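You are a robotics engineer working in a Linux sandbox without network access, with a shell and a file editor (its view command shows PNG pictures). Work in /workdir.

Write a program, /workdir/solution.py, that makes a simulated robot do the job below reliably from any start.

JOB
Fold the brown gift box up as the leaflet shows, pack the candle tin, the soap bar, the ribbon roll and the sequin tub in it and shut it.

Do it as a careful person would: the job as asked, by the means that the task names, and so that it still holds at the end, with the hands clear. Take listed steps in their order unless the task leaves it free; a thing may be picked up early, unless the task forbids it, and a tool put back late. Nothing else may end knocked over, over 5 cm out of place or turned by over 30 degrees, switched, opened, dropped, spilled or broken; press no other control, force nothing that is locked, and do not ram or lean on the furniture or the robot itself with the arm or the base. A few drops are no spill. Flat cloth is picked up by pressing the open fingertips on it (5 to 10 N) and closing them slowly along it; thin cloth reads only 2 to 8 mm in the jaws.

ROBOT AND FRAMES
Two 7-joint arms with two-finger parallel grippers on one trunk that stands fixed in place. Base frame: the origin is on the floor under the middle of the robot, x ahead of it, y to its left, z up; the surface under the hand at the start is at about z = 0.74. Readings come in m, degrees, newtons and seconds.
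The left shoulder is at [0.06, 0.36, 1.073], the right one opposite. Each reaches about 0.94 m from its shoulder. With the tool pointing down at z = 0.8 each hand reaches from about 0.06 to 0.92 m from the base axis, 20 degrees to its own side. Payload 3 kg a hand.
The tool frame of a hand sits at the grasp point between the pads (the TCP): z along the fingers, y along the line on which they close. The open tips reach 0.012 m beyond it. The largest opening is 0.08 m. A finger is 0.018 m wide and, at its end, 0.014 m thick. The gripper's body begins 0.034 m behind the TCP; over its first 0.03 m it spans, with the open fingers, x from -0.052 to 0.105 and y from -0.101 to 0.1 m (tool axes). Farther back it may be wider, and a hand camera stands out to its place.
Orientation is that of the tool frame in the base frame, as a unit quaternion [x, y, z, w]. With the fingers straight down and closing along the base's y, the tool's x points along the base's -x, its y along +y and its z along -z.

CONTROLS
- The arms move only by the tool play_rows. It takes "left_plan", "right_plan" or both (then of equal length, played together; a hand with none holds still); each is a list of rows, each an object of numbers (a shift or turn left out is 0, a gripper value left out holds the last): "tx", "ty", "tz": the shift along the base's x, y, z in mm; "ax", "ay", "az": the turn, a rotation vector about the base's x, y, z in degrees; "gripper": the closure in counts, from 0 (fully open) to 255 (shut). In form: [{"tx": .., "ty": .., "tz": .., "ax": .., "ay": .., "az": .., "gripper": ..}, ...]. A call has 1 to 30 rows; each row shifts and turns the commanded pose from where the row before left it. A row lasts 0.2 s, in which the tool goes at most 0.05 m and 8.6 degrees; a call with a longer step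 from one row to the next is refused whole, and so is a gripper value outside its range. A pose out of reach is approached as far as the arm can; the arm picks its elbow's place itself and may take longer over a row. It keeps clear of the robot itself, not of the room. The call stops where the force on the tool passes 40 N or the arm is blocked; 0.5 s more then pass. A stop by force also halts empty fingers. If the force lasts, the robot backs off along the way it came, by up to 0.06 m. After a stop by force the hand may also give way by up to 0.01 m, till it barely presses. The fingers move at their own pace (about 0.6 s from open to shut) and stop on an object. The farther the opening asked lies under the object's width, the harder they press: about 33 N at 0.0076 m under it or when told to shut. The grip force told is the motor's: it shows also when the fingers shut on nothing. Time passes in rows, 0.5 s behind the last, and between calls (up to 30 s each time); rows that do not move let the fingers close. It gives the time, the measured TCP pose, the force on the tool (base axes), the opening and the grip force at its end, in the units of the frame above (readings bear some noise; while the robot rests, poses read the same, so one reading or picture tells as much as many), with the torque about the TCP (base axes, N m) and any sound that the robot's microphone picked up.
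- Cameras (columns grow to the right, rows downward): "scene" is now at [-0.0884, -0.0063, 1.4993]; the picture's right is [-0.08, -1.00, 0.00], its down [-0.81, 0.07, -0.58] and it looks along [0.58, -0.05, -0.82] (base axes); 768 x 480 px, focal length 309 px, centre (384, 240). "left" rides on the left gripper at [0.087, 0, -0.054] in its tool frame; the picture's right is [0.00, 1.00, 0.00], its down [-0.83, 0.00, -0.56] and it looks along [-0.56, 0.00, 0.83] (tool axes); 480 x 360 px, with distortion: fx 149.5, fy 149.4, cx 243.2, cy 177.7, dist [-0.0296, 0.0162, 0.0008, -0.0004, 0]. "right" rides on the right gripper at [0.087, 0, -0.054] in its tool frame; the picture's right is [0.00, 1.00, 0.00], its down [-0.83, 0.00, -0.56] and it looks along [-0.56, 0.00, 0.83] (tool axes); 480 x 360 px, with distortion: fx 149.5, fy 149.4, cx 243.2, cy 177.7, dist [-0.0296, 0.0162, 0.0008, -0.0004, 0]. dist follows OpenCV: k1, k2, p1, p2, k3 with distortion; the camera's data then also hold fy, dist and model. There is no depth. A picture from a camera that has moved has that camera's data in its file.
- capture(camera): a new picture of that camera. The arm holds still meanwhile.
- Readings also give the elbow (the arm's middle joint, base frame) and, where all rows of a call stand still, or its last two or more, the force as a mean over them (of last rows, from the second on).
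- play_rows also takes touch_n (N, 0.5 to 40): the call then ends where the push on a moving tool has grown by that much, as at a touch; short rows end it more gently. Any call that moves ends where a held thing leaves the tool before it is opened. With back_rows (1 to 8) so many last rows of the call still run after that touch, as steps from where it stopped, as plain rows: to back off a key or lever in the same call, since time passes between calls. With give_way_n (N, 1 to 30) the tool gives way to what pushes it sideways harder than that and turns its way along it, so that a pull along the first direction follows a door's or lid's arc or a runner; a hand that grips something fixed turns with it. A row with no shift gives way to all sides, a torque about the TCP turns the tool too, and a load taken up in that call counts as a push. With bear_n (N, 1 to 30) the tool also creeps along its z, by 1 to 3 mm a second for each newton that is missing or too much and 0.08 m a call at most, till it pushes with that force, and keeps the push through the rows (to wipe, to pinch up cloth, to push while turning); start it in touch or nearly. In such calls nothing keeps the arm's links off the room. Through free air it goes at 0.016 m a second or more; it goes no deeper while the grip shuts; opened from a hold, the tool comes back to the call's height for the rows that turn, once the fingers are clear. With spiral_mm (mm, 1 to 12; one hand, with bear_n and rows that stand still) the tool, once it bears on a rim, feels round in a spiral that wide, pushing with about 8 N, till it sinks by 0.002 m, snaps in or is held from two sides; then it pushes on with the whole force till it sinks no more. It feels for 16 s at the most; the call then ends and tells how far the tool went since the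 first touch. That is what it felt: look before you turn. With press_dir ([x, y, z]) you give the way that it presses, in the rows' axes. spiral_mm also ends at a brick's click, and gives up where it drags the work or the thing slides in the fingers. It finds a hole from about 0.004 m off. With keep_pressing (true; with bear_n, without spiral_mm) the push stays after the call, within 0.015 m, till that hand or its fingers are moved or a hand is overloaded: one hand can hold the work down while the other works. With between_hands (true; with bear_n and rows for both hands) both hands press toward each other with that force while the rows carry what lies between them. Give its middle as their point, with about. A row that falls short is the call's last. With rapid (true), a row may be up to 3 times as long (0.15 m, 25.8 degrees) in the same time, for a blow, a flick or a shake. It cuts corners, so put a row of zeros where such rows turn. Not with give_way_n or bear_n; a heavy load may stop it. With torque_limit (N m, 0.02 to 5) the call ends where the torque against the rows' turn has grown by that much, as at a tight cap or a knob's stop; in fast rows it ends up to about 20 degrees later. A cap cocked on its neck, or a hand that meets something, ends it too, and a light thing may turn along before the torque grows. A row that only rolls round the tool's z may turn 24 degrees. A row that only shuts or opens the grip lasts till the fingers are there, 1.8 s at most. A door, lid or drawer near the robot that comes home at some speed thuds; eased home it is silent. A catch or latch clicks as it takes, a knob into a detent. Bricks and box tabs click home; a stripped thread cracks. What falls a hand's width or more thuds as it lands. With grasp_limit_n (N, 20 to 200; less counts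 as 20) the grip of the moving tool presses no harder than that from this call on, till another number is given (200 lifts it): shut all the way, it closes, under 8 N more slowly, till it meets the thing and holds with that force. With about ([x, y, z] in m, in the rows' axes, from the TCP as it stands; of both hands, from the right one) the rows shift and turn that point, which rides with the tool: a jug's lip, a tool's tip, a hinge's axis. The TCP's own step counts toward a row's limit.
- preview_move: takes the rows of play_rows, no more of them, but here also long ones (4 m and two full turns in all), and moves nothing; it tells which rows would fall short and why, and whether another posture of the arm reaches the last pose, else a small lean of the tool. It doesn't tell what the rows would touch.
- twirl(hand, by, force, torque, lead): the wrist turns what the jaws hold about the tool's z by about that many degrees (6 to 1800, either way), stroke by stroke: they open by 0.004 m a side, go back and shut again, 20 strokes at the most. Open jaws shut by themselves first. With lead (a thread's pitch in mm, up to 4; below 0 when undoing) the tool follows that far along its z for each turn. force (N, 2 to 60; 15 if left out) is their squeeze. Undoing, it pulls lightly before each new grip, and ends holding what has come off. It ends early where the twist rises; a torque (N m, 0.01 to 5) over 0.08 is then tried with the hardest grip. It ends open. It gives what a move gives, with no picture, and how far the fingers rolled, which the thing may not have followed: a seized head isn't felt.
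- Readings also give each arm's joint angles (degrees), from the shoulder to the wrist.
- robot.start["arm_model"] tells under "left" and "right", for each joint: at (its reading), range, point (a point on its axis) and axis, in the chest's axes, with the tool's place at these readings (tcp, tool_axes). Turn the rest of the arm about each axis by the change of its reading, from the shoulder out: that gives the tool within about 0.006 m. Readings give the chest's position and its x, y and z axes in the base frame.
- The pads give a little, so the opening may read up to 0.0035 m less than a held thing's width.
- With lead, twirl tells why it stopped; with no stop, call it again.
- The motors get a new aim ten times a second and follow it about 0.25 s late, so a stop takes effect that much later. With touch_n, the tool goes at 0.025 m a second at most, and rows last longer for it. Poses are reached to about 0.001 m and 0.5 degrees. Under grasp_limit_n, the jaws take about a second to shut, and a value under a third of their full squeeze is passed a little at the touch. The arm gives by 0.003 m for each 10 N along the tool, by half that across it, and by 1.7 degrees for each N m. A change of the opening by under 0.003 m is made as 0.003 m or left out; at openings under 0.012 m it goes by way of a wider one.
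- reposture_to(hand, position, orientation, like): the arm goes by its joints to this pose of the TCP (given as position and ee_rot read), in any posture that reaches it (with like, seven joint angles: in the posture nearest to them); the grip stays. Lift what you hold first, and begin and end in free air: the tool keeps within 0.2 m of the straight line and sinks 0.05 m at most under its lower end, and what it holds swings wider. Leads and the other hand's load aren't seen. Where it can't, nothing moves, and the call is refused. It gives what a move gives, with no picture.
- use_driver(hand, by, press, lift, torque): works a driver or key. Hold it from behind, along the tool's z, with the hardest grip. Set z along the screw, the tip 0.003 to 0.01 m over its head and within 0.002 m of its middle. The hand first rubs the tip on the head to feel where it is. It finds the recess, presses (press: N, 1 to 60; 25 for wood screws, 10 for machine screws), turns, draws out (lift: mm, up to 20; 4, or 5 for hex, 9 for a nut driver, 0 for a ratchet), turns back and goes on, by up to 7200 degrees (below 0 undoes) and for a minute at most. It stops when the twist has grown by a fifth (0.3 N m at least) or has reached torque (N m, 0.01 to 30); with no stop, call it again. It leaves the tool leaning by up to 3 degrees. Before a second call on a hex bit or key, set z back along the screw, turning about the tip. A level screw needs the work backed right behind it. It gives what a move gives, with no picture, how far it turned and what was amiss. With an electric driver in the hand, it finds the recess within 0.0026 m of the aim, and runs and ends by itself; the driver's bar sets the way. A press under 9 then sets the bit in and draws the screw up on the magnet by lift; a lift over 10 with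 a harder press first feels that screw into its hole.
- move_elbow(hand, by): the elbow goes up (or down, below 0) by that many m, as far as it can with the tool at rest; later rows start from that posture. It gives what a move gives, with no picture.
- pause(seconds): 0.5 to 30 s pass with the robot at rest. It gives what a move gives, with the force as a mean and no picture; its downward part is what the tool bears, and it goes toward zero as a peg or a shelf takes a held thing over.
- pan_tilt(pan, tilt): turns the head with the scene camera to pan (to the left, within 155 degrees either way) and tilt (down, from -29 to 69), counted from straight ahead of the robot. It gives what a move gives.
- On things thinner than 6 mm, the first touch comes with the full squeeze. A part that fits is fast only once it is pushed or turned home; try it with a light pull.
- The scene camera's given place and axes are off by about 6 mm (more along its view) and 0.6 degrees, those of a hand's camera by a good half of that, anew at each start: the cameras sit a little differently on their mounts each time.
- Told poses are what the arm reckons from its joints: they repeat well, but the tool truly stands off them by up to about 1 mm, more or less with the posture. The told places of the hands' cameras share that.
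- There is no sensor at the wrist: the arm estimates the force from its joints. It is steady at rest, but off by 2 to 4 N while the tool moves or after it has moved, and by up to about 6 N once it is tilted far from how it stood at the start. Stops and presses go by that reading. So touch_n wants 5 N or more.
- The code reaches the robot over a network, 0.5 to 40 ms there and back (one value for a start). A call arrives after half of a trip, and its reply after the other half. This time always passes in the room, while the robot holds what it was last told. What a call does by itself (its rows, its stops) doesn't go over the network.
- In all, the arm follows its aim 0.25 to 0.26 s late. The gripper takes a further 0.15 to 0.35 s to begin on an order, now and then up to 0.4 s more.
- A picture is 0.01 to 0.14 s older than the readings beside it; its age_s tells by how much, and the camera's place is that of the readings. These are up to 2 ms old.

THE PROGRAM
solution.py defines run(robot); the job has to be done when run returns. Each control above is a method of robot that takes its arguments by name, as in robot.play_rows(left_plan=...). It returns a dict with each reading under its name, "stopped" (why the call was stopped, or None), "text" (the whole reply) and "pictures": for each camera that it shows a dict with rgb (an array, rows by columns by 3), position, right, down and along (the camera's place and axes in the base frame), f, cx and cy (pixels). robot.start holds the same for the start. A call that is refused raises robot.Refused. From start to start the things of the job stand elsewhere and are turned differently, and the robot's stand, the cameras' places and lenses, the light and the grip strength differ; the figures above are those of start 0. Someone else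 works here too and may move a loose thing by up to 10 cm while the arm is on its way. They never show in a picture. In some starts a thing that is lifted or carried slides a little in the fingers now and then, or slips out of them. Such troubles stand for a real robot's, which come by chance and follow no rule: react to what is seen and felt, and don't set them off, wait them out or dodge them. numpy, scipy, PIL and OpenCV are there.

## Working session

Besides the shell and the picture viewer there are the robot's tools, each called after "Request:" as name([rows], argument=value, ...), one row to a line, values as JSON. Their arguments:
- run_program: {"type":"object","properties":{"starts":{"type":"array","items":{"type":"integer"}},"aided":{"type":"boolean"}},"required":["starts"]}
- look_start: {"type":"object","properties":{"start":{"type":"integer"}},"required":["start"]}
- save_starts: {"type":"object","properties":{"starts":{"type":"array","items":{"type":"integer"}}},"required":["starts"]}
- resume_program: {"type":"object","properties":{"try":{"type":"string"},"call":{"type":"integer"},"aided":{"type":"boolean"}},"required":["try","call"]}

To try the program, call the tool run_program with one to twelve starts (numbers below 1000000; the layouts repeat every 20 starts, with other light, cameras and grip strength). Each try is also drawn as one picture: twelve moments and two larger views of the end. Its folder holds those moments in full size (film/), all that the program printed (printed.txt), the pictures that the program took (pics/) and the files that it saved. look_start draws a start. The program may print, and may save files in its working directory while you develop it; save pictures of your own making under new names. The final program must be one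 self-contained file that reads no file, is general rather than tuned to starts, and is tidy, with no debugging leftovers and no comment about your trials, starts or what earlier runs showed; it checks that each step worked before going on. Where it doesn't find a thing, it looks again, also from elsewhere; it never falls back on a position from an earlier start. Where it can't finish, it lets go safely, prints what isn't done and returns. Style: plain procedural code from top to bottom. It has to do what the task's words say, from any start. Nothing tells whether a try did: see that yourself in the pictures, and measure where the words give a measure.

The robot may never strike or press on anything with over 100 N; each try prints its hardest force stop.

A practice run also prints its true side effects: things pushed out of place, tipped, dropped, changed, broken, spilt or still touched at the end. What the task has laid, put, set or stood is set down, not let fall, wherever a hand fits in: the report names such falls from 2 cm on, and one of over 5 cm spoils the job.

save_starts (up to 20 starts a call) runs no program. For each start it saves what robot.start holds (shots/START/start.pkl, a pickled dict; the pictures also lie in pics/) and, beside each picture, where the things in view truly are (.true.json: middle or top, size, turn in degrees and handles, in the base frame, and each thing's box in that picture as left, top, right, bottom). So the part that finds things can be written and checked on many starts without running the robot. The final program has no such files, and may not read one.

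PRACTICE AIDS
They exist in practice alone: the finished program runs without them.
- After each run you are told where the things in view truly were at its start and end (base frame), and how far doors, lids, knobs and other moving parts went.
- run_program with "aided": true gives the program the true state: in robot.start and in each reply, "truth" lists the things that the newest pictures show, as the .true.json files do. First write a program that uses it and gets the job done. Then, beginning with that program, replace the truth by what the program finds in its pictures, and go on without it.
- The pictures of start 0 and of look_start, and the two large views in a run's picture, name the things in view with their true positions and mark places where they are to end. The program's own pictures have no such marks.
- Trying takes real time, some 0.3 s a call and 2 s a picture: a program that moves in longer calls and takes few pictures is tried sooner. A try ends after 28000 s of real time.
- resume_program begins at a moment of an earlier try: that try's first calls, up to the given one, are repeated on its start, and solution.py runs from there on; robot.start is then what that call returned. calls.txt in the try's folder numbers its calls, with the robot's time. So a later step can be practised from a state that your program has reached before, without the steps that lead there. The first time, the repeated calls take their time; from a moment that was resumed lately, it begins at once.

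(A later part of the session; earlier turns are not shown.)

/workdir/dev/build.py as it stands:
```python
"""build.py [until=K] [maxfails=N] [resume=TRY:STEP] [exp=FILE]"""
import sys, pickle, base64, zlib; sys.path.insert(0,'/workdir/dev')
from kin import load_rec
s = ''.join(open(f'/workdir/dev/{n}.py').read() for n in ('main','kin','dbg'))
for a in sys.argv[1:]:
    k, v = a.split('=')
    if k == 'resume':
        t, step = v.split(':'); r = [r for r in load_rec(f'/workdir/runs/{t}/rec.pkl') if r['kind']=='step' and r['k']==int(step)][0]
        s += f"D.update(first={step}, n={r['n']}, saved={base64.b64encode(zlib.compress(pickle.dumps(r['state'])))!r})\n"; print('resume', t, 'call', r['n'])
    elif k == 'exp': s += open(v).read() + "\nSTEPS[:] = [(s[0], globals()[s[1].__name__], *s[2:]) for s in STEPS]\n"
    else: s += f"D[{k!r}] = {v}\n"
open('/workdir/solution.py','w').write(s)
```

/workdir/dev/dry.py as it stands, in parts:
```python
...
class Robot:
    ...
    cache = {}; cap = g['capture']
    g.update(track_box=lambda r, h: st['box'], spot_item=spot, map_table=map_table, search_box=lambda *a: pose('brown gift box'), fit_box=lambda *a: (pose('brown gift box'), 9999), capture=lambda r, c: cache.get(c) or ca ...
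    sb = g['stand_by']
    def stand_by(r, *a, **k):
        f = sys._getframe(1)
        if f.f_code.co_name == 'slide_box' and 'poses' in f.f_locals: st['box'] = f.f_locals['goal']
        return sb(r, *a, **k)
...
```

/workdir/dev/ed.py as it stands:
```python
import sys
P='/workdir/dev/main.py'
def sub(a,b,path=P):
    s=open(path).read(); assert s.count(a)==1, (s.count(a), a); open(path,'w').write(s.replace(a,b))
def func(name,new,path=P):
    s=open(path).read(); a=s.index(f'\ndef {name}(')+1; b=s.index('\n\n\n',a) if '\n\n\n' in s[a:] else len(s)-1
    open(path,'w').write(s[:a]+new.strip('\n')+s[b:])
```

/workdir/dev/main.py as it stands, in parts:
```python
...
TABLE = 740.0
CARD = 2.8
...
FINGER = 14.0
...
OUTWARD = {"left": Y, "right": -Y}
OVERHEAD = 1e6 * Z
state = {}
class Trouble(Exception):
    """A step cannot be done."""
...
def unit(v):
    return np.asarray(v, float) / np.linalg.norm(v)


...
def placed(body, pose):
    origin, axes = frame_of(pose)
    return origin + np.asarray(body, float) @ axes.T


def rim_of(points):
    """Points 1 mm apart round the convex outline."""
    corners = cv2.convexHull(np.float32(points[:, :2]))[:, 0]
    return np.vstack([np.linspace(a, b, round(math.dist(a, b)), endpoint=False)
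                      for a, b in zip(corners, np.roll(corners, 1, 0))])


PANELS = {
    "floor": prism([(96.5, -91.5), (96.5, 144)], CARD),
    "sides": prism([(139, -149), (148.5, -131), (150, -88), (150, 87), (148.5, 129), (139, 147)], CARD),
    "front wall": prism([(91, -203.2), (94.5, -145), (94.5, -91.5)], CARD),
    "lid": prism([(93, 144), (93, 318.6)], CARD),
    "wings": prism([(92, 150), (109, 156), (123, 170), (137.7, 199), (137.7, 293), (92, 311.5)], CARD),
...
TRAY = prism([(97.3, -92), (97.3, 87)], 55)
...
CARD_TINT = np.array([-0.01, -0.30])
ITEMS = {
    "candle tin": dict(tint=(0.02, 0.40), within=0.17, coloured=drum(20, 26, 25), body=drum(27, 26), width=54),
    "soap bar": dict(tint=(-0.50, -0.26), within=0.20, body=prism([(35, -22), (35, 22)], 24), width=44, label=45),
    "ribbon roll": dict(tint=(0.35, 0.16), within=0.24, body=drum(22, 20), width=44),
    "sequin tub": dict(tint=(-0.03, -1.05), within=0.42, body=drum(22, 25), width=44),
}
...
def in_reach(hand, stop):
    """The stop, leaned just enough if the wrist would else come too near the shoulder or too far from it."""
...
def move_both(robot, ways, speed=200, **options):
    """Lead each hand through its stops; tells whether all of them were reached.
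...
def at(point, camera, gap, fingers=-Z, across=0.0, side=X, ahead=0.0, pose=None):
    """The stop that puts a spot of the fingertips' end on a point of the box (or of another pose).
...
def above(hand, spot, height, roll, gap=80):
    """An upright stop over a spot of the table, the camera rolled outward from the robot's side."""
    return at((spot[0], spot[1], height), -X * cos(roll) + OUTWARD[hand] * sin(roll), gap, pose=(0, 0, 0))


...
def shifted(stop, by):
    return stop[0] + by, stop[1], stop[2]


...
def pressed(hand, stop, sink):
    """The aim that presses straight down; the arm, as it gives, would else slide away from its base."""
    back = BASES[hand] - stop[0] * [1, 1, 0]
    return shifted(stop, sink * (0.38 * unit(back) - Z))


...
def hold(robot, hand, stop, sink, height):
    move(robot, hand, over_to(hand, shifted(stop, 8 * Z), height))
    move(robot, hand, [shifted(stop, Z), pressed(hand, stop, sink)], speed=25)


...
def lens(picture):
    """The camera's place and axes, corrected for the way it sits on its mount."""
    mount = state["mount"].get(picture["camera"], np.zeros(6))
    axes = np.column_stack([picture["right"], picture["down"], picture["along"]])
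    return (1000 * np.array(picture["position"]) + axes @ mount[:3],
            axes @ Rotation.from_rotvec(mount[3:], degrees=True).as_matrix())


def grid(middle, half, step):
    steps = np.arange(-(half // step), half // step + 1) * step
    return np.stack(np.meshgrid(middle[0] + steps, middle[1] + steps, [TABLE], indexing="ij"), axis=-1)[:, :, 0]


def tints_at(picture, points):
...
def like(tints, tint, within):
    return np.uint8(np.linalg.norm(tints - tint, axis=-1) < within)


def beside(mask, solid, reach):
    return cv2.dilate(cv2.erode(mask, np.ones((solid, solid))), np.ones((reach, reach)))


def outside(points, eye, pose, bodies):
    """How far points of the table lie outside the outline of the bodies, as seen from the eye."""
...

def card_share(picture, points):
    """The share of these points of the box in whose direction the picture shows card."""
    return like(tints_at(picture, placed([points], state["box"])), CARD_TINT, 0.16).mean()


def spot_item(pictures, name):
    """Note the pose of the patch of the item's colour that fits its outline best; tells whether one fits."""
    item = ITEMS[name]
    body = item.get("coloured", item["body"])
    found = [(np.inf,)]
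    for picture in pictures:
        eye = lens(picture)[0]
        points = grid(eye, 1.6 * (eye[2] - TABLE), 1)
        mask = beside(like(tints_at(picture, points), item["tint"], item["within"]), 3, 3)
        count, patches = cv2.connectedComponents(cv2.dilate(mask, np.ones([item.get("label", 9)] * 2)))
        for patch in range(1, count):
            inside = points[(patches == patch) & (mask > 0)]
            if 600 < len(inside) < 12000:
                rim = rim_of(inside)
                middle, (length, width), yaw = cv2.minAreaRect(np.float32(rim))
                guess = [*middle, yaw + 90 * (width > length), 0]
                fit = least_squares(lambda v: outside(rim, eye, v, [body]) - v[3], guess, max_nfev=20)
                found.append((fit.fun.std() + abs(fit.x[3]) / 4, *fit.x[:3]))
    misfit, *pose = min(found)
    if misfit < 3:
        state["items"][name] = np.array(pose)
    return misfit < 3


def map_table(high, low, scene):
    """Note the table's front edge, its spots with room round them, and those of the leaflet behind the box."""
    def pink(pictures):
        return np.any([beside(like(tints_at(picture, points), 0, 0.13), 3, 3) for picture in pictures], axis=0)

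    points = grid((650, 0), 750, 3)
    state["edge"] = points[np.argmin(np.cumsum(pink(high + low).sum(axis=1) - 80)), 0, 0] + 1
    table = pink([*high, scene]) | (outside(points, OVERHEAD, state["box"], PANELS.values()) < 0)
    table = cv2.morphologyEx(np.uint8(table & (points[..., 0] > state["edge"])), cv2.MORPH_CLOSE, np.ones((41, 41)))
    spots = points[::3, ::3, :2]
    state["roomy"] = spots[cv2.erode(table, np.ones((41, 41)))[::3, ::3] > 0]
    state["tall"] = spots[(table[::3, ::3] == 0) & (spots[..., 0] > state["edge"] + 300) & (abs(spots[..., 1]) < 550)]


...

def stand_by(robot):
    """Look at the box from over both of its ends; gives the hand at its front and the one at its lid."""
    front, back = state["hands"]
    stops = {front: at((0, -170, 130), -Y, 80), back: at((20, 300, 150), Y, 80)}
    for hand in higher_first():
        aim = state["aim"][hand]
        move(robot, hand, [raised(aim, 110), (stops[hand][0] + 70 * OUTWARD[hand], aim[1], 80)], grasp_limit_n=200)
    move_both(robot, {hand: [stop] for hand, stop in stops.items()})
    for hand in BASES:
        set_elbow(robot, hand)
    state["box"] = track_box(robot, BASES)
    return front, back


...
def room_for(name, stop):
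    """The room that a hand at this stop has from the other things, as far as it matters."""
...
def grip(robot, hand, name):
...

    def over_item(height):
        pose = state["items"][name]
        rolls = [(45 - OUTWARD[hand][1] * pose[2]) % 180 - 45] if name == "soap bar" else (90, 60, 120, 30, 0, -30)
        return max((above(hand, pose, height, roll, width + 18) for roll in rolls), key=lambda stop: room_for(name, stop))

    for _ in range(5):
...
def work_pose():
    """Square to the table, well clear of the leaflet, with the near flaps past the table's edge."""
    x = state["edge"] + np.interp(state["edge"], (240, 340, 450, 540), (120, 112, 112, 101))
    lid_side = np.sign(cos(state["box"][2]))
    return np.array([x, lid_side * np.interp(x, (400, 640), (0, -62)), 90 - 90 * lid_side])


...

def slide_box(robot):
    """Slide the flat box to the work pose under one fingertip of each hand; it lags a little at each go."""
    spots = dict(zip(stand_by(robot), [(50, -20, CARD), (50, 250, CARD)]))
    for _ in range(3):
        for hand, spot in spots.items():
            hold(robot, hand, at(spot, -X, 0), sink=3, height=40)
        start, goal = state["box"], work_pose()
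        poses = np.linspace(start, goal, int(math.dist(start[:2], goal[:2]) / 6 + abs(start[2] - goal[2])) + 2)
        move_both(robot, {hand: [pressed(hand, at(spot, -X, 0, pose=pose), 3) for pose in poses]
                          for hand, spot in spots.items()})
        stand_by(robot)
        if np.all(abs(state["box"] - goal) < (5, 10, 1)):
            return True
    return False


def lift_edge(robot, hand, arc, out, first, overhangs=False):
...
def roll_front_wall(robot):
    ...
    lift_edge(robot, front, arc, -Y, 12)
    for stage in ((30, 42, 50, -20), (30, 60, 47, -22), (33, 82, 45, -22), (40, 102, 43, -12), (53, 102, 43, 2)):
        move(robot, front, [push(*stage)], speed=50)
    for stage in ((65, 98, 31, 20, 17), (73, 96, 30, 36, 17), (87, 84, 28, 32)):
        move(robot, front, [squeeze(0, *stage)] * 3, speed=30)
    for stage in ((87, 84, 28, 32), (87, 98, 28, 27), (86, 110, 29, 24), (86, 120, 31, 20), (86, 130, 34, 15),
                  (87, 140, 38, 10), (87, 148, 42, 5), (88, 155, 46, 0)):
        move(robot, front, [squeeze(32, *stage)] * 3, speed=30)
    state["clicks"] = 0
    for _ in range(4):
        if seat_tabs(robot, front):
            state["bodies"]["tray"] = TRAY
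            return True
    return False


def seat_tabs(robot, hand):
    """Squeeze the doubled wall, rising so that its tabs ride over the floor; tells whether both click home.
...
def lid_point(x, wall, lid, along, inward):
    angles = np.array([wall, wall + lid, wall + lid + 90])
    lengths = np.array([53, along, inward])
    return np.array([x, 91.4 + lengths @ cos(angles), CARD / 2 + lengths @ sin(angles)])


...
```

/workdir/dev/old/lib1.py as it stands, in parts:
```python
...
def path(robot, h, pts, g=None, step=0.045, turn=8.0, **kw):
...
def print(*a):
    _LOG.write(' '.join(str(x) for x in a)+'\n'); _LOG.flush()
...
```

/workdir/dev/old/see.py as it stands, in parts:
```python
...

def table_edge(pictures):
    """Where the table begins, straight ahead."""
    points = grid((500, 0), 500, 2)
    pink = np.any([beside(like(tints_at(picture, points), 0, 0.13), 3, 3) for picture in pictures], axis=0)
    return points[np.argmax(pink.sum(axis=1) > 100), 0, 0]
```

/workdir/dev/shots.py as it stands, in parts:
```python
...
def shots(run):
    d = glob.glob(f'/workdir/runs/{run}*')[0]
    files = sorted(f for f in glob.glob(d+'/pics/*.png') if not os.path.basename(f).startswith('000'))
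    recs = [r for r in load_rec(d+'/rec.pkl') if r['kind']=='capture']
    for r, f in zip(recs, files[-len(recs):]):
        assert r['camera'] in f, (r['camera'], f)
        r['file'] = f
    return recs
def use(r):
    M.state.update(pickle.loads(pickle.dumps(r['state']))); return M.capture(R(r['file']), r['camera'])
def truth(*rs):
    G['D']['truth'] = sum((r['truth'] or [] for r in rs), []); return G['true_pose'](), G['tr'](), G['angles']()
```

View /tmp/e.png

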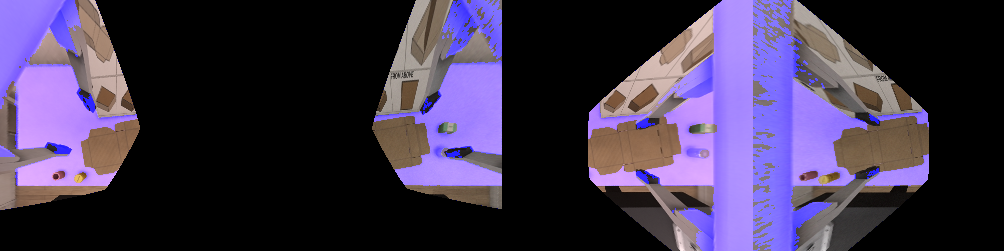

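```bash
cd /workdir && dev/py - <<'E'
from ed import *
func('map_table','''
def table_edge(pictures):
    """How far ahead the table begins: the line before the box on which the pictures turn pink most often."""
    points = grid((state["box"][0] - 450, 0), 450, 2)
    steps = 0
    for picture in pictures:
        off_pink = np.linalg.norm(tints_at(picture, points), axis=-1)
        steps += np.sum((off_pink[:-4] > 0.16) & (off_pink[4:] < 0.11), axis=1)
    return points[2 + np.convolve(steps, np.ones(3), "same").argmax(), 0, 0]


def map_table(pictures):
    """Note the table's spots with room round them, and those of the leaflet behind the box."""
    points = grid((650, 0), 750, 3)
    table = np.any([beside(like(tints_at(picture, points), 0, 0.13), 3, 3) for picture in pictures], axis=0)
    table |= outside(points, OVERHEAD, state["box"], PANELS.values()) < 0
    table = cv2.morphologyEx(np.uint8(table & (points[..., 0] > state["edge"])), cv2.MORPH_CLOSE, np.ones((41, 41)))
    spots = points[::3, ::3, :2]
    state["roomy"] = spots[cv2.erode(table, np.ones((41, 41)))[::3, ::3] > 0]
    state["tall"] = spots[(table[::3, ::3] == 0) & (spots[..., 0] > state["edge"] + 300) & (abs(spots[..., 1]) < 550)]
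''')
sub("    map_table(high, low, scene)\n","    state[\"edge\"] = table_edge(high + low)\n    map_table([*high, scene])\n")
E
cat > /tmp/edge.py <<'E'
from shots import *
import cv2, glob
from main import *
from multiprocessing import Pool
def cands(picture,name):
    item = ITEMS[name]; body = item.get("coloured", item["body"])
    eye = lens(picture)[0]
    points = grid(eye, 1.6 * (eye[2] - TABLE), 1)
    mask = beside(like(tints_at(picture, points), item["tint"], item["within"]), 3, 3)
    count, patches = cv2.connectedComponents(cv2.dilate(mask, np.ones([item.get("label", 9)] * 2)))
    for patch in range(1, count):
        inside = points[(patches == patch) & (mask > 0)]
        if 300<len(inside)<12000:
            rim = rim_of(inside)
            middle, (length, width), yaw = cv2.minAreaRect(np.float32(rim))
            guess = [*middle, yaw + 90 * (width > length), 0]
            fit = least_squares(lambda v: outside(rim, eye, v, [body]) - v[3], guess, max_nfev=20)
            yield len(inside),fit.x,fit.fun.std(),math.dist(eye,[*fit.x[:2],TABLE])
def work(run):
    out=[]
    try:
        R_=shots(run)
        st=[r for r in R_ if 'box' in r['state'] and r['state']['mount']][0]['state']
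    except Exception as e: return out
    if R_[0]['camera']=='scene' and R_[3]['camera']=='scene':
        P=[use(dict(r,state=st)) for r in R_[:8]]; print(run, st['edge'], table_edge(P[1:3]+P[4:8]), end='; ')
    for i,r in enumerate(R_):
        if 'is_under' in r['where'] or ('look_down' in r['where'] and not 4<=i<8):
            p=use(dict(r,state=st)); T=truth(r)[1]
            for name in ITEMS:
                c=np.array(T[name]['centre'][:2])*1000 if name in T else np.array([9e3,9e3])
                C=list(cands(p,name))
                for n,x,s,d in C: out.append((run,r['n'],name,n,math.dist(x[:2],c),s,x[3],d,x[0],x[1]))
                if not any(math.dist(x[:2],c)<25 for n,x,s,d in C) and name in T and 'is_under' in r['where']:
                    eye,ax=lens(p); tcp=eye+87*unit(ax[:,2]*[1,1,0])
                    if math.dist(tcp[:2],c)<30: print('MISS',run,r['n'],name)
    return out
if __name__=='__main__':
    runs=[os.path.basename(d) for d in sorted(glob.glob('/workdir/runs/0[4-9]*')) if os.path.exists(d+'/rec.pkl')]
    with Pool(8) as pool: O=sum(pool.map(work,runs),[])
    pickle.dump(O,open('/tmp/cands.pkl','wb'))
    print()
    for name in ITEMS:
        t=sorted([(round(o[5]+abs(o[6])/4,1),o[0],o[1],o[3],round(o[4]),round(o[5],1),round(o[6],1),round(o[7])) for o in O if o[2]==name and o[4]<25])
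        f=sorted([(round(o[5]+abs(o[6])/4,1),o[0],o[1],o[3],round(o[5],1),round(o[6],1),round(o[7]),round(o[8]),round(o[9])) for o in O if o[2]==name and o[4]>=25])
        print(name,len(t),len(f)); 
        for x in t[-9::2]: print('  T',*x)
        for x in f[:4]: print('  F',*x)
E
nproc; time dev/py /tmp/edge.py
```

```text
2
066_start8 387.0 390.1; 042_start8 387.0 386.1618687385849; 071_start7 537.0 538.5885268732269; 072_start4 249.0 238.86396113840237; 068_start13 387.0 387.3645567121588; 069_start0 237.0 240.12577801873277; 069_start7 537.0 538.5789218274963; 070_start13 387.0 387.4154576213648; 043_start8 387.0 385.9087984562183; 044_start8 387.0 387.72355406408144; 075_start4 249.0 238.9766913571762; 076_start3 321.0 288.1535210126518; 076_start6 234.0 236.16723395052628; 068_start10 339.0 339.2783776190863; 076_start17 237.0 236.91223285400986; 076_start2 336.0 337.686698547097; 070_start7 537.0 538.5724384594299; 071_start13 387.0 387.4246020578827; 064_start8 387.0 390.0; 072_start7 537.0 538.6156399179865; 075_start7 537.0 538.5947583084936; 076_start14 486.0 486.7814737453697; 
candle tin 215 0
  T 3.5 067_start8 426 1170 3 2.9 -2.5 226
  T 4.1 069_start0 460 1080 6 3.2 -3.4 221
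  T 5.2 075_start7 548 835 6 4.0 -4.7 224
  T 5.6 071_start7 471 699 7 4.1 -5.9 226
  T 6.2 069_start7 517 662 7 4.4 -7.1 226
soap bar 240 6
  T 5.6 065_start8 354 1636 25 1.6 -15.9 114
  T 6.6 069_start7 414 2426 7 4.6 -8.2 211
  T 6.7 071_start7 400 2455 6 4.7 -8.0 211
  T 6.9 071_start13 420 2397 8 4.8 -8.2 224
  T 11.0 076_start2 24 842 7 9.3 -6.8 297
  F 7.6 069_start0 381 981 2.6 -19.9 155 512 -499
  F 9.3 071_start7 402 507 2.8 -26.2 158 670 -431
  F 9.5 069_start7 416 444 2.9 -26.2 160 669 -431
  F 9.8 075_start7 479 422 3.0 -27.1 158 668 -431
ribbon roll 184 2
  T 4.3 075_start7 37 2108 6 3.6 -2.8 226
  T 5.7 068_start10 39 1284 11 3.9 -7.2 186
  T 6.7 070_start13 39 1016 13 4.2 -9.8 191
  T 6.7 076_start6 22 649 11 4.7 -7.7 356
  T 7.4 069_start0 423 1257 23 5.1 -9.2 143
  F 0.3 076_start17 26 2309 0.2 0.2 157 363 419
  F 0.4 071_start13 26 2285 0.3 0.2 170 612 365
sequin tub 188 0
  T 6.8 071_start13 41 461 17 1.8 -19.9 279
  T 7.4 076_start3 13 959 4 5.2 -8.9 249
  T 7.9 071_start13 32 482 21 3.2 -18.9 167
  T 8.3 071_start13 462 1886 3 6.3 -8.0 190
  T 8.5 070_start13 28 2054 4 6.4 -8.1 187
real	0m44.112s
user	1m6.431s
sys	0m6.432s
```

```bash
cd /workdir && dev/py - <<'E'
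from ed import *
sub('''    if misfit < 3:
        state["items"][name] = np.array(pose)
    return misfit < 3''','''    if misfit < 5:
        state["items"][name] = np.array(pose)
    return misfit < 5''')
sub('''    def over_item(height):
        pose = state["items"][name]
        rolls = [(45 - OUTWARD[hand][1] * pose[2]) % 180 - 45] if name == "soap bar" else (90, 60, 120, 30, 0, -30)
        return max((above(hand, pose, height, roll, width + 18) for roll in rolls), key=lambda stop: room_for(name, stop))
''','''    def dip(stop):
        return max(abs(stop[1][2, 1]) * (stop[2] / 2 + FINGER) - 4, 0)

    def over_item(height):
        pose = state["items"][name]
        rolls = [(45 - OUTWARD[hand][1] * pose[2]) % 180 - 45] if name == "soap bar" else (90, 60, 120, 30, 0, -30)
        stops = [in_reach(hand, above(hand, pose, height, roll, width + 18)) for roll in rolls]
        best = max(stops, key=lambda stop: room_for(name, stop) - dip(stop))
        return shifted(best, dip(best) * Z)
''')
E
cat > /tmp/v.py <<'E'
from shots import *
from main import *
ims=[]
for run in '076_start3 076_start14 076_start2'.split():
    for r in shots(run):
        if r['where'].startswith('raise_back_wall/capture') and len(ims)<4:
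            p=use(r); pts=placed([[lid_point(x, 90, 18, 45, 0) for x in range(-80, 81, 10)]], state['box'])
            yy,xx=np.mgrid[:360,:480]; uv=tints_at(dict(p,tint=np.float32(np.dstack([xx,yy]))),pts)[0]
            print(run, np.round(100*(tints_at(p,pts)[0]-CARD_TINT)).T, truth(r)[2])
            im=p['rgb'].copy()
            for u,v in uv: cv2.circle(im,(int(u),int(v)),1,(255,0,0),-1)
            ims.append(im)
Image.fromarray(np.hstack(ims[1:])).save('/tmp/e.png')
E
dev/py /tmp/v.py
```

```text
076_start3 [[ 11.  12.   7.   9.  10.   9.   9.   5.   9.   9.   5.   8.   9.   8.   8.   9.   8.]
 [-23. -19. -15.  -9.  -7.  -9.  -6. -13.  -8.  -6. -10.  -8. -10. -11.  -8. -13. -15.]] {'lid': 17.8, 'flap': 80.2, 'Rfe': 89.6, 'Rs': 90.0, 'top': 90.1, 'in': 89.1, 'fw': 89.5, 'Rw': 90.2, 'Lw': 89.3, 'Rbe': 90.0}
076_start3 [[ 11.  16.  12.   8.   8.   9.   7.   6.   8.   8.   6.   9.   7.   9.   8.  12.  12.]
 [-15. -11. -15.  -9. -10. -12.  -8. -14.  -5.  -8. -17. -11. -13. -11. -19. -12. -16.]] {'lid': 18.6, 'Rfe': 89.6, 'flap': 80.2, 'Rs': 90.0, 'top': 90.1, 'in': 89.1, 'fw': 89.5, 'Lw': 89.3, 'Rw': 90.1, 'Rbe': 90.0}
076_start14 [[ nan  10.  10.   8.   9.   9.   8.   8.   9.  12.  11.   9.   9.  12.  12.  12.  12.]
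 [ nan -13. -12. -11. -12. -12. -10. -14. -13.  -9. -12.  -9.  -9. -10.  -7. -10. -11.]] {'lid': 16.7, 'Lfe': 89.6, 'flap': 78.9, 'Ls': 90.1, 'top': 89.5, 'in': 89.7, 'fw': 89.5, 'Lw': 89.7, 'Rw': 88.5, 'Lbe': 90.1}
076_start14 [[ 14.   9.   8.   7.   9.   7.   9.   8.   8.   9.   9.   9.  10.  10.  12.  12.  11.]
 [-12. -11. -10. -10. -10.  -8. -10. -12. -11. -10. -10.  -8.  -8.  -8.  -7.  -9.  -9.]] {'lid': 16.1, 'Lfe': 89.6, 'flap': 78.8, 'Ls': 90.1, 'top': 89.5, 'in': 89.7, 'fw': 89.5, 'Lw': 89.8, 'Rw': 88.5, 'Lbe': 90.0}
```

View /tmp/e.png

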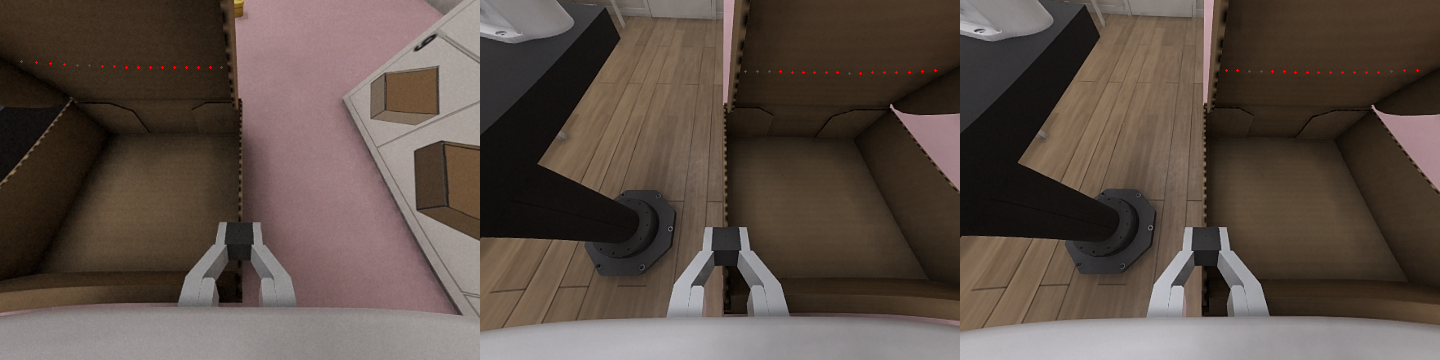

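```bash
cd /workdir && dev/py - <<'E'
from ed import *
func('card_share','''
def card_share(picture, points):
    """The share of these points of the box in whose direction the picture shows card, lit or in deep shade."""
    tints = tints_at(picture, placed([points], state["box"]))
    return like(np.nan_to_num(tints - CARD_TINT), (0.05, -0.09), 0.23).mean()
''')
func('slide_box','''
def slide_box(robot):
    """Stand by, with the box slid to the work pose under one fingertip of each hand; it lags a little at each go."""
    spots = [(50, -20, CARD), (50, 250, CARD)] if "sides" in state["bodies"] else [(0, 32, CARD), (0, 300, CARD)]
    for _ in range(4):
        hands = stand_by(robot)
        start, goal = state["box"], work_pose()
        if np.all(abs(start - goal + 4 * X) < (9, 12, 1.8)):
            return hands
        for hand, spot in zip(hands, spots):
            hold(robot, hand, at(spot, -X, 0), sink=3, height=80)
        poses = np.linspace(start, goal, int(math.dist(start[:2], goal[:2]) / 6 + abs(start[2] - goal[2])) + 2)
        move_both(robot, {hand: [pressed(hand, at(spot, -X, 0, pose=pose), 3) for pose in poses]
                          for hand, spot in zip(hands, spots)})
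    raise Trouble("the box does not slide")
''')
s=open(P).read()
for f in 'fold_side fold_front_ears roll_front_wall fold_back_ears fold_near_wing fold_far_wing fold_flap'.split():
    a=s.index(f'\ndef {f}('); b=s.index('stand_by(robot)',a); s=s[:b]+'slide_box(robot)'+s[b+15:]
open(P,'w').write(s)
sub('''    state["clicks"] = 0
    for _ in range(4):
        if seat_tabs(robot, front):
            state["bodies"]["tray"] = TRAY
            return True
    return False
''','''    if not any(seat_tabs(robot, front) for _ in range(4)):
        return False
    state["bodies"]["tray"] = TRAY
    return True
''')
E
python3 dev/build.py maxfails=4; cat dev/dry.py | head -60
```

```text
import sys, os, json, pickle, numpy as np
sys.path.insert(0,'/workdir/dev')
import kin
from scipy.spatial.transform import Rotation
L = pickle.load(open('/workdir/dev/layouts.pkl','rb'))
EDGE = {0:238,2:338,4:238,6:238,7:538,10:338,14:488,15:342,16:238,17:238}
class Robot:
    class Refused(Exception): pass
    def __init__(s, n):
        s.start = pickle.load(open(f'/workdir/shots/{n}/start.pkl','rb'))
        s.q = {h: np.radians(s.start[h+'_joint angles']) for h in ('left','right')}
        s.aim = {h: [np.array(s.start[h+'_position'])*1000, Rotation.from_quat(s.start[h+'_ee_rot']).as_matrix(), 80] for h in s.q}; s.t = 0
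    def reading(s):
        r = dict(stopped=None, text='time click', time=round(s.t,1), pictures={})
        for h in s.q:
            p,R = kin.fk(h,s.q[h])
            r.update({h+'_position':p/1000, h+'_ee_rot':Rotation.from_matrix(R).as_quat(), h+'_force':[0,0,0], h+'_gripper_width':s.aim[h][2]/1000, h+'_joint angles':np.degrees(s.q[h])})
        return r
    def play_rows(s, left_plan=None, right_plan=None, **k):
        for h,plan in (('left',left_plan),('right',right_plan)):
            for row in plan or []:
                a = s.aim[h]; a[0] = a[0]+[row.get(k,0) for k in ('tx','ty','tz')]
                a[1] = Rotation.from_rotvec([row.get(k,0) for k in ('ax','ay','az')],degrees=True).as_matrix()@a[1]
                a[2] = 80*(1-row['gripper']/255)
                if a[2] == 0:
                    f = sys._getframe()
                    while f:
                        if f.f_code.co_name == 'carry': a[2] = g['ITEMS'][f.f_locals['name']]['width']
                        if f.f_code.co_name == 'raise_back_wall': a[2] = 3
                        if f.f_code.co_name == 'roll_front_wall': a[2] = 9
                        f = f.f_back
                s.q[h],_ = kin.ik(h,s.q[h],a[0],a[1])
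        s.t += 0.5+0.2*len(left_plan or right_plan); return s.reading()
    def reposture_to(s, hand, like, **k):
        s.q[hand],_ = kin.ik(hand, np.radians(like), *s.aim[hand][:2], iters=20); return s.reading()
    def capture(s, camera): return s.start
os.makedirs(f'/tmp/dry{os.getpid()}',exist_ok=True); os.chdir(f'/tmp/dry{os.getpid()}')
for n in map(int, sys.argv[1:]):
    g = {}; exec(compile(''.join(open(f'/workdir/dev/{m}.py').read() for m in ('main','kin','dbg')),'solution.py','exec'), g)
    T = L[n]['things']; pose = lambda k: np.array([T[k]['centre'][0]*1000, T[k]['centre'][1]*1000, (T[k]['yaw']+90)%360-90]); st = g['state']
    def spot(p, name): st['items'].setdefault(name, pose(name)); return True
    real_map = g['map_table']
    def map_table(p, scene):
        real_map([scene], scene); st['edge'] = EDGE.get(n, L[n]['edge'][0])
    cache = {}; cap = g['capture']
    g.update(track_box=lambda r, h: st['box'], spot_item=spot, map_table=map_table, search_box=lambda *a: pose('brown gift box'), fit_box=lambda *a: (pose('brown gift box'), 9999), capture=lambda r, c: cache.get(c) or cache.setdefault(c, cap(r, c)), card_share=lambda *a: 0.9)
    sb = g['stand_by']
    def stand_by(r, *a, **k):
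        f = sys._getframe(1)
        if f.f_code.co_name == 'slide_box' and 'poses' in f.f_locals: st['box'] = f.f_locals['goal']
        return sb(r, *a, **k)
    g['stand_by'] = stand_by; g['D']['dry'] = True
    R = Robot(n); g['run'](R)
    print('#### start', n, 'edge', st['edge'], 't', round(R.t), 'calls', g['D']['n']); out = {}
    for l in open('log.txt'):
        if l.startswith('=='): step = l[3:].strip()
        if 'TROUBLE' in l: print(l.strip())
        for w in (' CLR',' LIM',' IKERR',' SWING'):
            if w in l:
                v = l[l.find(w):].split(); key = (step, w); val = (float(v[1])*(-1 if w in (' IKERR',' SWING') else 1), ' '.join(v[:{' CLR':4,' LIM':3,' IKERR':2,' SWING':3}[w]]), ' '.join(l.split()[:2]))
```

Request:
run_program(starts=[6,1,5,9], aided=true)

```text
start 6: the program ran to its end; ended at 1015 s after 547 calls; force stops 2, the hardest at 40 N; side effects: none; picture: runs/077_start6/film.png
truly, at the start (base frame, m): brown gift box middle [0.439, -0.048, 0.741], turned 28.0 degrees; candle tin middle [0.451, -0.389, 0.753], turned 109.0 degrees; brown gift box inside top [0.438, -0.047, 0.743], turned 28.0 degrees; soap bar middle [0.68, -0.324, 0.752], turned -53.0 degrees; ribbon roll middle [0.312, 0.397, 0.75], turned -170.0 degrees; sequin tub middle [0.445, 0.475, 0.752], turned -172.0 degrees; brown gift box right lid wing middle [0.429, 0.212, 0.741], turned to 0.0 degrees (shut 90.0, open 0.0); brown gift box inner wall middle [0.522, -0.205, 0.741], turned to -0.0 degrees (shut 90.0, open 0.0); brown gift box right front ear middle [0.603, -0.095, 0.741], turned to -0.0 degrees (shut 90.0, open 0.0); brown gift box right back ear middle [0.493, 0.113, 0.741], turned to 0.0 degrees (shut 90.0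, open 0.0); brown gift box wall top middle [0.508, -0.179, 0.741], turned to -0.0 degrees (shut 90.0, open 0.0); brown gift box front wall middle [0.495, -0.153, 0.741], turned to -0.0 degrees (shut 90.0, open 0.0); gift box leaflet middle [0.778, 0.034, 0.873], turned -76.0 degrees; brown gift box lid middle [0.331, 0.156, 0.741], turned to -0.0 degrees (shut 90.0, open 0.0); brown gift box lid flap middle [0.281, 0.252, 0.741], turned to 0.0 degrees (shut 90.0, open 0.0); brown gift box back wall middle [0.384, 0.056, 0.741], turned to -0.0 degrees (shut 90.0, open 0.0)
truly, at the end (base frame, m): brown gift box wall top middle [0.355, -0.102, 0.795], turned to 90.0 degrees (shut 90.0, open 0.0); brown gift box front wall middle [0.355, -0.105, 0.768], turned to 89.5 degrees (shut 90.0, open 0.0); brown gift box inner wall middle [0.354, -0.098, 0.768], turned to 89.2 degrees (shut 90.0, open 0.0); brown gift box lid flap middle [0.354, -0.093, 0.77], turned to 86.6 degrees (shut 90.0, open 0.0); brown gift box lid middle [0.351, -0.006, 0.793], turned to 93.2 degrees (shut 90.0, open 0.0); brown gift box left lid wing middle [0.259, -0.013, 0.772], turned to 89.5 degrees (shut 90.0, open 0.0); brown gift box right side middle [0.448, -0.01, 0.768], turned to 90.0 degrees (shut 90.0, open 0.0); brown gift box left side middle [0.255, -0.017, 0.768], turned to 90.4 degrees (shut 90.0, open 0.0); brown gift box back wall middle [0.348, 0.079, 0.768], turned to 87.7 degrees (shut 90.0, open 0.0)
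truly, parts that move: brown gift box right lid wing turns from 90 (shut) to 0 (open) degrees: 0 at the start, 0 to 162.1 on the way, 90.1 at the end; brown gift box inner wall turns from 90 (shut) to 0 (open) degrees: -0 at the start, -0 to 109.7 on the way, 89.2 at the end; brown gift box right front ear turns from 90 (shut) to 0 (open) degrees: -0 at the start, -69.2 to 157.1 on the way, 89.6 at the end; brown gift box right back ear turns from 90 (shut) to 0 (open) degrees: 0 at the start, -69.2 to 158 on the way, 89.5 at the end; brown gift box wall top turns from 90 (shut) to 0 (open) degrees: -0 at the start, -0 to 97.3 on the way, 90 at the end; brown gift box front wall turns from 90 (shut) to 0 (open) degrees: -0 at the start, -0 to 90.1 on the way, 89.5 at the end; brown gift box lid turns from 90 (shut) to 0 (open) degrees: -0 at the start, -1.2 to 93.2 on the way, 93.2 at the end; brown gift box lid flap turns from 90 (shut) to 0 (open) degrees: 0 at the start, 0 to 134.5 on the way, 86.6 at the end
The box is folded, packed and shut.

start 1: the program ran to its end; ended at 977 s after 546 calls; force stops 1, the hardest at 40 N; side effects: none; picture: runs/077_start1/film.png
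truly, at the start (base frame, m): brown gift box middle [0.529, 0.07, 0.741], turned 15.0 degrees; candle tin middle [0.473, -0.189, 0.753], turned 94.0 degrees; brown gift box inside top [0.528, 0.072, 0.743], turned 15.0 degrees; soap bar middle [0.637, -0.334, 0.752], turned 155.0 degrees; ribbon roll middle [0.723, 0.492, 0.75], turned 40.0 degrees; sequin tub middle [0.443, 0.503, 0.752], turned 44.0 degrees; brown gift box right lid wing middle [0.578, 0.326, 0.741], turned to 0.0 degrees (shut 90.0, open 0.0); brown gift box lid middle [0.47, 0.294, 0.741], turned to 0.0 degrees (shut 90.0, open 0.0); brown gift box right back ear middle [0.618, 0.215, 0.741], turned to 0.0 degrees (shut 90.0, open 0.0); brown gift box back wall middle [0.499, 0.184, 0.741], turned to -0.0 degrees (shut 90.0, open 0.0); brown gift box lid flap middle [0.442, 0.399, 0.741], turned to 0.0 degrees (shut 90.0, open 0.0); brown gift box left lid wing middle [0.36, 0.268, 0.741], turned to 0.0 degrees (shut 90.0, open 0.0); brown gift box left back ear middle [0.38, 0.152, 0.741], turned to 0.0 degrees (shut 90.0, open 0.0); brown gift box right side middle [0.648, 0.102, 0.741], turned to 0.0 degrees (shut 90.0, open 0.0); gift box leaflet middle [0.834, 0.061, 0.873], turned -87.0 degrees; brown gift box right front ear middle [0.678, -0.012, 0.741], turned to -0.0 degrees (shut 90.0, open 0.0)
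truly, at the end (base frame, m): brown gift box wall top middle [0.445, -0.11, 0.795], turned to 89.5 degrees (shut 90.0, open 0.0); brown gift box front wall middle [0.446, -0.114, 0.768], turned to 89.5 degrees (shut 90.0, open 0.0); brown gift box inner wall middle [0.445, -0.106, 0.768], turned to 89.7 degrees (shut 90.0, open 0.0); brown gift box lid middle [0.443, -0.015, 0.793], turned to 93.5 degrees (shut 90.0, open 0.0); brown gift box right side middle [0.54, -0.019, 0.768], turned to 90.0 degrees (shut 90.0, open 0.0); brown gift box left side middle [0.347, -0.024, 0.768], turned to 90.7 degrees (shut 90.0, open 0.0); brown gift box back wall middle [0.441, 0.071, 0.768], turned to 87.7 degrees (shut 90.0, open 0.0); gift box leaflet middle [0.834, 0.061, 0.873], turned -87.0 degrees
truly, parts that move: brown gift box right lid wing turns from 90 (shut) to 0 (open) degrees: 0 at the start, 0 to 159.7 on the way, 89.6 at the end; brown gift box lid turns from 90 (shut) to 0 (open) degrees: 0 at the start, -1.1 to 93.5 on the way, 93.5 at the end; brown gift box right back ear turns from 90 (shut) to 0 (open) degrees: 0 at the start, -68 to 159.7 on the way, 89.5 at the end; brown gift box back wall turns from 90 (shut) to 0 (open) degrees: -0 at the start, -0.4 to 90.5 on the way, 87.7 at the end; brown gift box lid flap turns from 90 (shut) to 0 (open) degrees: 0 at the start, 0 to 137.1 on the way, 86.2 at the end; brown gift box left lid wing turns from 90 (shut) to 0 (open) degrees: 0 at the start, 0 to 157.7 on the way, 88.9 at the end; brown gift box left back ear turns from 90 (shut) to 0 (open) degrees: 0 at the start, -68.4 to 156.5 on the way, 89.5 at the end; brown gift box right side turns from 90 (shut) to 0 (open) degrees: 0 at the start,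 0 to 157.8 on the way, 90 at the end
The box is folded, packed and shut.

start 5: the program ran to its end; ended at 934 s after 528 calls; force stops 0; side effects: none; picture: runs/077_start5/film.png
truly, at the start (base frame, m): brown gift box middle [0.616, 0.009, 0.741], turned 7.0 degrees; candle tin middle [0.636, -0.414, 0.753], turned -136.0 degrees; brown gift box inside top [0.616, 0.011, 0.743], turned 7.0 degrees; soap bar middle [0.65, -0.314, 0.752], turned 157.0 degrees; ribbon roll middle [0.729, 0.383, 0.75], turned 144.0 degrees; sequin tub middle [0.744, 0.465, 0.752], turned 106.0 degrees; brown gift box lid middle [0.588, 0.239, 0.741], turned to 0.0 degrees (shut 90.0, open 0.0); brown gift box right lid wing middle [0.7, 0.256, 0.741], turned to 0.0 degrees (shut 90.0, open 0.0); brown gift box lid flap middle [0.575, 0.347, 0.741], turned to 0.0 degrees (shut 90.0, open 0.0); brown gift box back wall middle [0.602, 0.127, 0.741], turned to -0.0 degrees (shut 90.0, open 0.0); brown gift box left lid wing middle [0.476, 0.229, 0.741], turned to 0.0 degrees (shut 90.0, open 0.0); brown gift box right back ear middle [0.724, 0.141, 0.741], turned to 0.0 degrees (shut 90.0, open 0.0); brown gift box inner wall middle [0.637, -0.167, 0.741], turned to -0.0 degrees (shut 90.0, open 0.0); brown gift box wall top middle [0.634, -0.138, 0.741], turned to -0.0 degrees (shut 90.0, open 0.0); brown gift box left back ear middle [0.48, 0.111, 0.741], turned to 0.0 degrees (shut 90.0, open 0.0); brown gift box front wall middle [0.63, -0.108, 0.741], turned to -0.0 degrees (shut 90.0, open 0.0)
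truly, at the end (base frame, m): brown gift box wall top middle [0.589, -0.143, 0.795], turned to 89.4 degrees (shut 90.0, open 0.0); brown gift box front wall middle [0.589, -0.146, 0.768], turned to 89.5 degrees (shut 90.0, open 0.0); brown gift box inner wall middle [0.589, -0.139, 0.768], turned to 89.8 degrees (shut 90.0, open 0.0); brown gift box lid flap middle [0.589, -0.134, 0.771], turned to 86.9 degrees (shut 90.0, open 0.0); brown gift box lid middle [0.589, -0.047, 0.794], turned to 92.8 degrees (shut 90.0, open 0.0); brown gift box left lid wing middle [0.496, -0.051, 0.773], turned to 89.6 degrees (shut 90.0, open 0.0); brown gift box right side middle [0.685, -0.054, 0.768], turned to 90.1 degrees (shut 90.0, open 0.0); brown gift box left side middle [0.492, -0.055, 0.768], turned to 90.7 degrees (shut 90.0, open 0.0); brown gift box back wall middle [0.588, 0.038, 0.768], turned to 87.6 degrees (shut 90.0, open 0.0); gift box leaflet middle [1.014, -0.063, 0.873], turned -91.0 degrees
truly, parts that move: brown gift box lid turns from 90 (shut) to 0 (open) degrees: 0 at the start, -1.2 to 92.8 on the way, 92.8 at the end; brown gift box right lid wing turns from 90 (shut) to 0 (open) degrees: 0 at the start, 0 to 158.9 on the way, 88.6 at the end; brown gift box lid flap turns from 90 (shut) to 0 (open) degrees: 0 at the start, 0 to 135.5 on the way, 86.9 at the end; brown gift box back wall turns from 90 (shut) to 0 (open) degrees: -0 at the start, -0.2 to 90.5 on the way, 87.6 at the end; brown gift box left lid wing turns from 90 (shut) to 0 (open) degrees: 0 at the start, 0 to 157.3 on the way, 89.6 at the end; brown gift box right back ear turns from 90 (shut) to 0 (open) degrees: 0 at the start, -68 to 158.5 on the way, 89.5 at the end; brown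 gift box inner wall turns from 90 (shut) to 0 (open) degrees: -0 at the start, -0 to 109.2 on the way, 89.8 at the end; brown gift box wall top turns from 90 (shut) to 0 (open) degrees: -0 at the start, -0 to 97.4 on the way, 89.4 at the end
The box is folded, packed and shut.

start 9: the program ran to its end; ended at 926 s after 513 calls; force stops 2, the hardest at 40 N; side effects: none; picture: runs/077_start9/film.png
truly, at the start (base frame, m): brown gift box middle [0.554, -0.064, 0.741], turned 167.0 degrees; candle tin middle [0.618, -0.514, 0.753], turned -13.0 degrees; brown gift box inside top [0.554, -0.065, 0.743], turned 167.0 degrees; soap bar middle [0.401, -0.49, 0.752], turned 167.0 degrees; ribbon roll middle [0.372, 0.218, 0.75], turned 139.0 degrees; sequin tub middle [0.422, 0.382, 0.752], turned -159.0 degrees; brown gift box inner wall middle [0.593, 0.11, 0.741], turned to -0.0 degrees (shut 90.0, open 0.0); brown gift box lid middle [0.504, -0.289, 0.741], turned to 0.0 degrees (shut 90.0, open 0.0); brown gift box wall top middle [0.587, 0.081, 0.741], turned to -0.0 degrees (shut 90.0, open 0.0); brown gift box left lid wing middle [0.613, -0.317, 0.741], turned to 0.0 degrees (shut 90.0, open 0.0); brown gift box left front ear middle [0.7, 0.024, 0.741], turned to -0.0 degrees (shut 90.0, open 0.0); brown gift box lid flap middle [0.48, -0.395, 0.741], turned to 0.0 degrees (shut 90.0, open 0.0); brown gift box front wall middle [0.58, 0.052, 0.741], turned to -0.0 degrees (shut 90.0, open 0.0); brown gift box back wall middle [0.529, -0.179, 0.741], turned to -0.0 degrees (shut 90.0, open 0.0); brown gift box right lid wing middle [0.393, -0.268, 0.741], turned to 0.0 degrees (shut 90.0, open 0.0); brown gift box left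 back ear middle [0.649, -0.205, 0.741], turned to 0.0 degrees (shut 90.0, open 0.0)
truly, at the end (base frame, m): brown gift box wall top middle [0.399, 0.098, 0.795], turned to 90.2 degrees (shut 90.0, open 0.0); brown gift box front wall middle [0.399, 0.101, 0.768], turned to 89.5 degrees (shut 90.0, open 0.0); brown gift box lid flap middle [0.399, 0.089, 0.772], turned to 87.2 degrees (shut 90.0, open 0.0); brown gift box inner wall middle [0.399, 0.094, 0.768], turned to 89.0 degrees (shut 90.0, open 0.0); brown gift box lid middle [0.399, 0.002, 0.794], turned to 92.5 degrees (shut 90.0, open 0.0); brown gift box right lid wing middle [0.307, 0.006, 0.773], turned to 89.9 degrees (shut 90.0, open 0.0); brown gift box left side middle [0.495, 0.008, 0.768], turned to 90.1 degrees (shut 90.0, open 0.0); brown gift box right side middle [0.302, 0.01, 0.768], turned to 90.6 degrees (shut 90.0, open 0.0); brown gift box back wall middle [0.398, -0.084, 0.768], turned to 87.6 degrees (shut 90.0, open 0.0)
truly, parts that move: brown gift box inner wall turns from 90 (shut) to 0 (open) degrees: -0 at the start, -0 to 108.9 on the way, 89 at the end; brown gift box lid turns from 90 (shut) to 0 (open) degrees: 0 at the start, -1.1 to 92.5 on the way, 92.5 at the end; brown gift box wall top turns from 90 (shut) to 0 (open) degrees: -0 at the start, -0 to 97.3 on the way, 90.2 at the end; brown gift box left lid wing turns from 90 (shut) to 0 (open) degrees: 0 at the start, 0 to 162.6 on the way, 90.1 at the end; brown gift box left front ear turns from 90 (shut) to 0 (open) degrees: -0 at the start, -69.6 to 158.1 on the way, 89.6 at the end; brown gift box lid flap turns from 90 (shut) to 0 (open) degrees: 0 at the start, 0 to 136.6 on the way, 87.2 at the end; brown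 gift box front wall turns from 90 (shut) to 0 (open) degrees: -0 at the start, -0 to 89.9 on the way, 89.5 at the end; brown gift box back wall turns from 90 (shut) to 0 (open) degrees: -0 at the start, -0.4 to 90.5 on the way, 87.6 at the end
The box is folded, packed and shut.
```

```bash
cd /workdir && dev/brief.sh
```

```text
## 077_start1
== 8 fold_front_ears
   161 set_jaws t=278 r [116.3 -119.5 44.1] F[0.9 0.1 0.2] w=3.0 (hold F[-2.5 -0.4 1.9]) Rfe=-25 Rs=83 | r[-6 36 29 119 -24 37 -76]
   !! ['stopped in row 1 (left hand): the force on the tool passed its limit at 40 N (the readings are from after the stop); the commanded pose is now
== 19 shut_lid
   track1 moved 16.9 pose [443.7 -2.7 2.4] err [0.1 14.4 0.7] flap=80
   == TROUBLE the box has moved
   track1 moved 13.1 pose [444.1 -6.2 2.3] err [0.5 10.9 0.6] flap=80
   == TROUBLE the box has moved
== end {top: 89.5, fw: 89.5, in: 89.7, flap: 86.2, Rfe: 89.6, Lfe: 89.6, lid: 93.5, Rw: 89.6, Rs: 90.0, Lw: 88.9, Ls: 90.7, bw: 87.7} shares 1.00 0.00 0.00 CLR {'12': (2, '5.7', '6.4')}
## 077_start5
== 2 put_aside soap bar
   spot soap bar False
== 6 fold_side 1
   == FAILED
== 19 shut_lid
   track2 moved 7.3 pose [588.6 -53.7 0.3] err [-0.2 0.5 0.2] flap=87 lid=93
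== end {top: 89.4, fw: 89.5, in: 89.8, flap: 86.9, Rfe: 89.6, Lfe: 89.6, lid: 92.8, Rw: 88.6, Lw: 89.6, Rs: 90.1, Ls: 90.7, bw: 87.6} shares 1.00 0.00 0.00 CLR {}
## 077_start6
== 9 roll_front_wall
   212 hold t=411 l [-57.1 105.3 15.0] F[0.8 0.4 0.3] w=79.8 | l[37 19 2 160 -33 1 73]
   !! ['stopped in row 4 (left hand): the force on the tool passed its limit at 40 N (the readings are from after the stop); the commanded pose is now
   243 <genexpr>/seat_tabs t=459 r [32.0 -81.7 28.6] F[-0.3 0.3 0.7] w=23.1 (hold F[0.6 -0.3 2.3]) in=64 | r[50 22 -7 148 16 11 28]
   !! ['stopped in row 6 (left hand): the force on the tool passed its limit at 40 N (the readings are from after the stop); the commanded pose is now
== 18 pack sequin tub
   == FAILED
== end {top: 90.0, fw: 89.5, in: 89.2, flap: 86.6, Rfe: 89.6, Lfe: 89.6, lid: 93.2, Rw: 90.1, Lw: 89.5, Rs: 90.0, Ls: 90.4, bw: 87.7} shares 1.00 0.00 0.00 CLR {}
## 077_start9
== 5 slide_box
   61 hold t=106 r [49.3 250.9 15.7] F[1.5 -0.2 0.2] w=0.0 (hold F[0.0 0.2 0.7]) | r[-1 23 10 149 -26 9 38]
   !! ['stopped in row 3 (right hand): the force on the tool passed its limit at 40 N (the readings are from after the stop); the commanded pose is now
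== 8 fold_front_ears
   162 set_jaws t=280 l [116.4 -119.1 43.2] F[0.0 0.5 -0.1] w=2.7 (hold F[1.6 0.5 2.0]) Lfe=-25 Ls=83 | l[23 28 3 128 3 31 -91]
   !! ['stopped in row 1 (right hand): the force on the tool passed its limit at 40 N (the readings are from after the stop); the commanded pose is now
== end {top: 90.2, fw: 89.5, flap: 87.2, in: 89.0, Lfe: 89.6, Rfe: 89.6, lid: 92.5, Lw: 90.1, Rw: 89.9, Ls: 90.1, Rs: 90.6, bw: 87.6} shares 1.00 0.00 0.00 CLR {'12': (1, '6.4', '5.7')}
```

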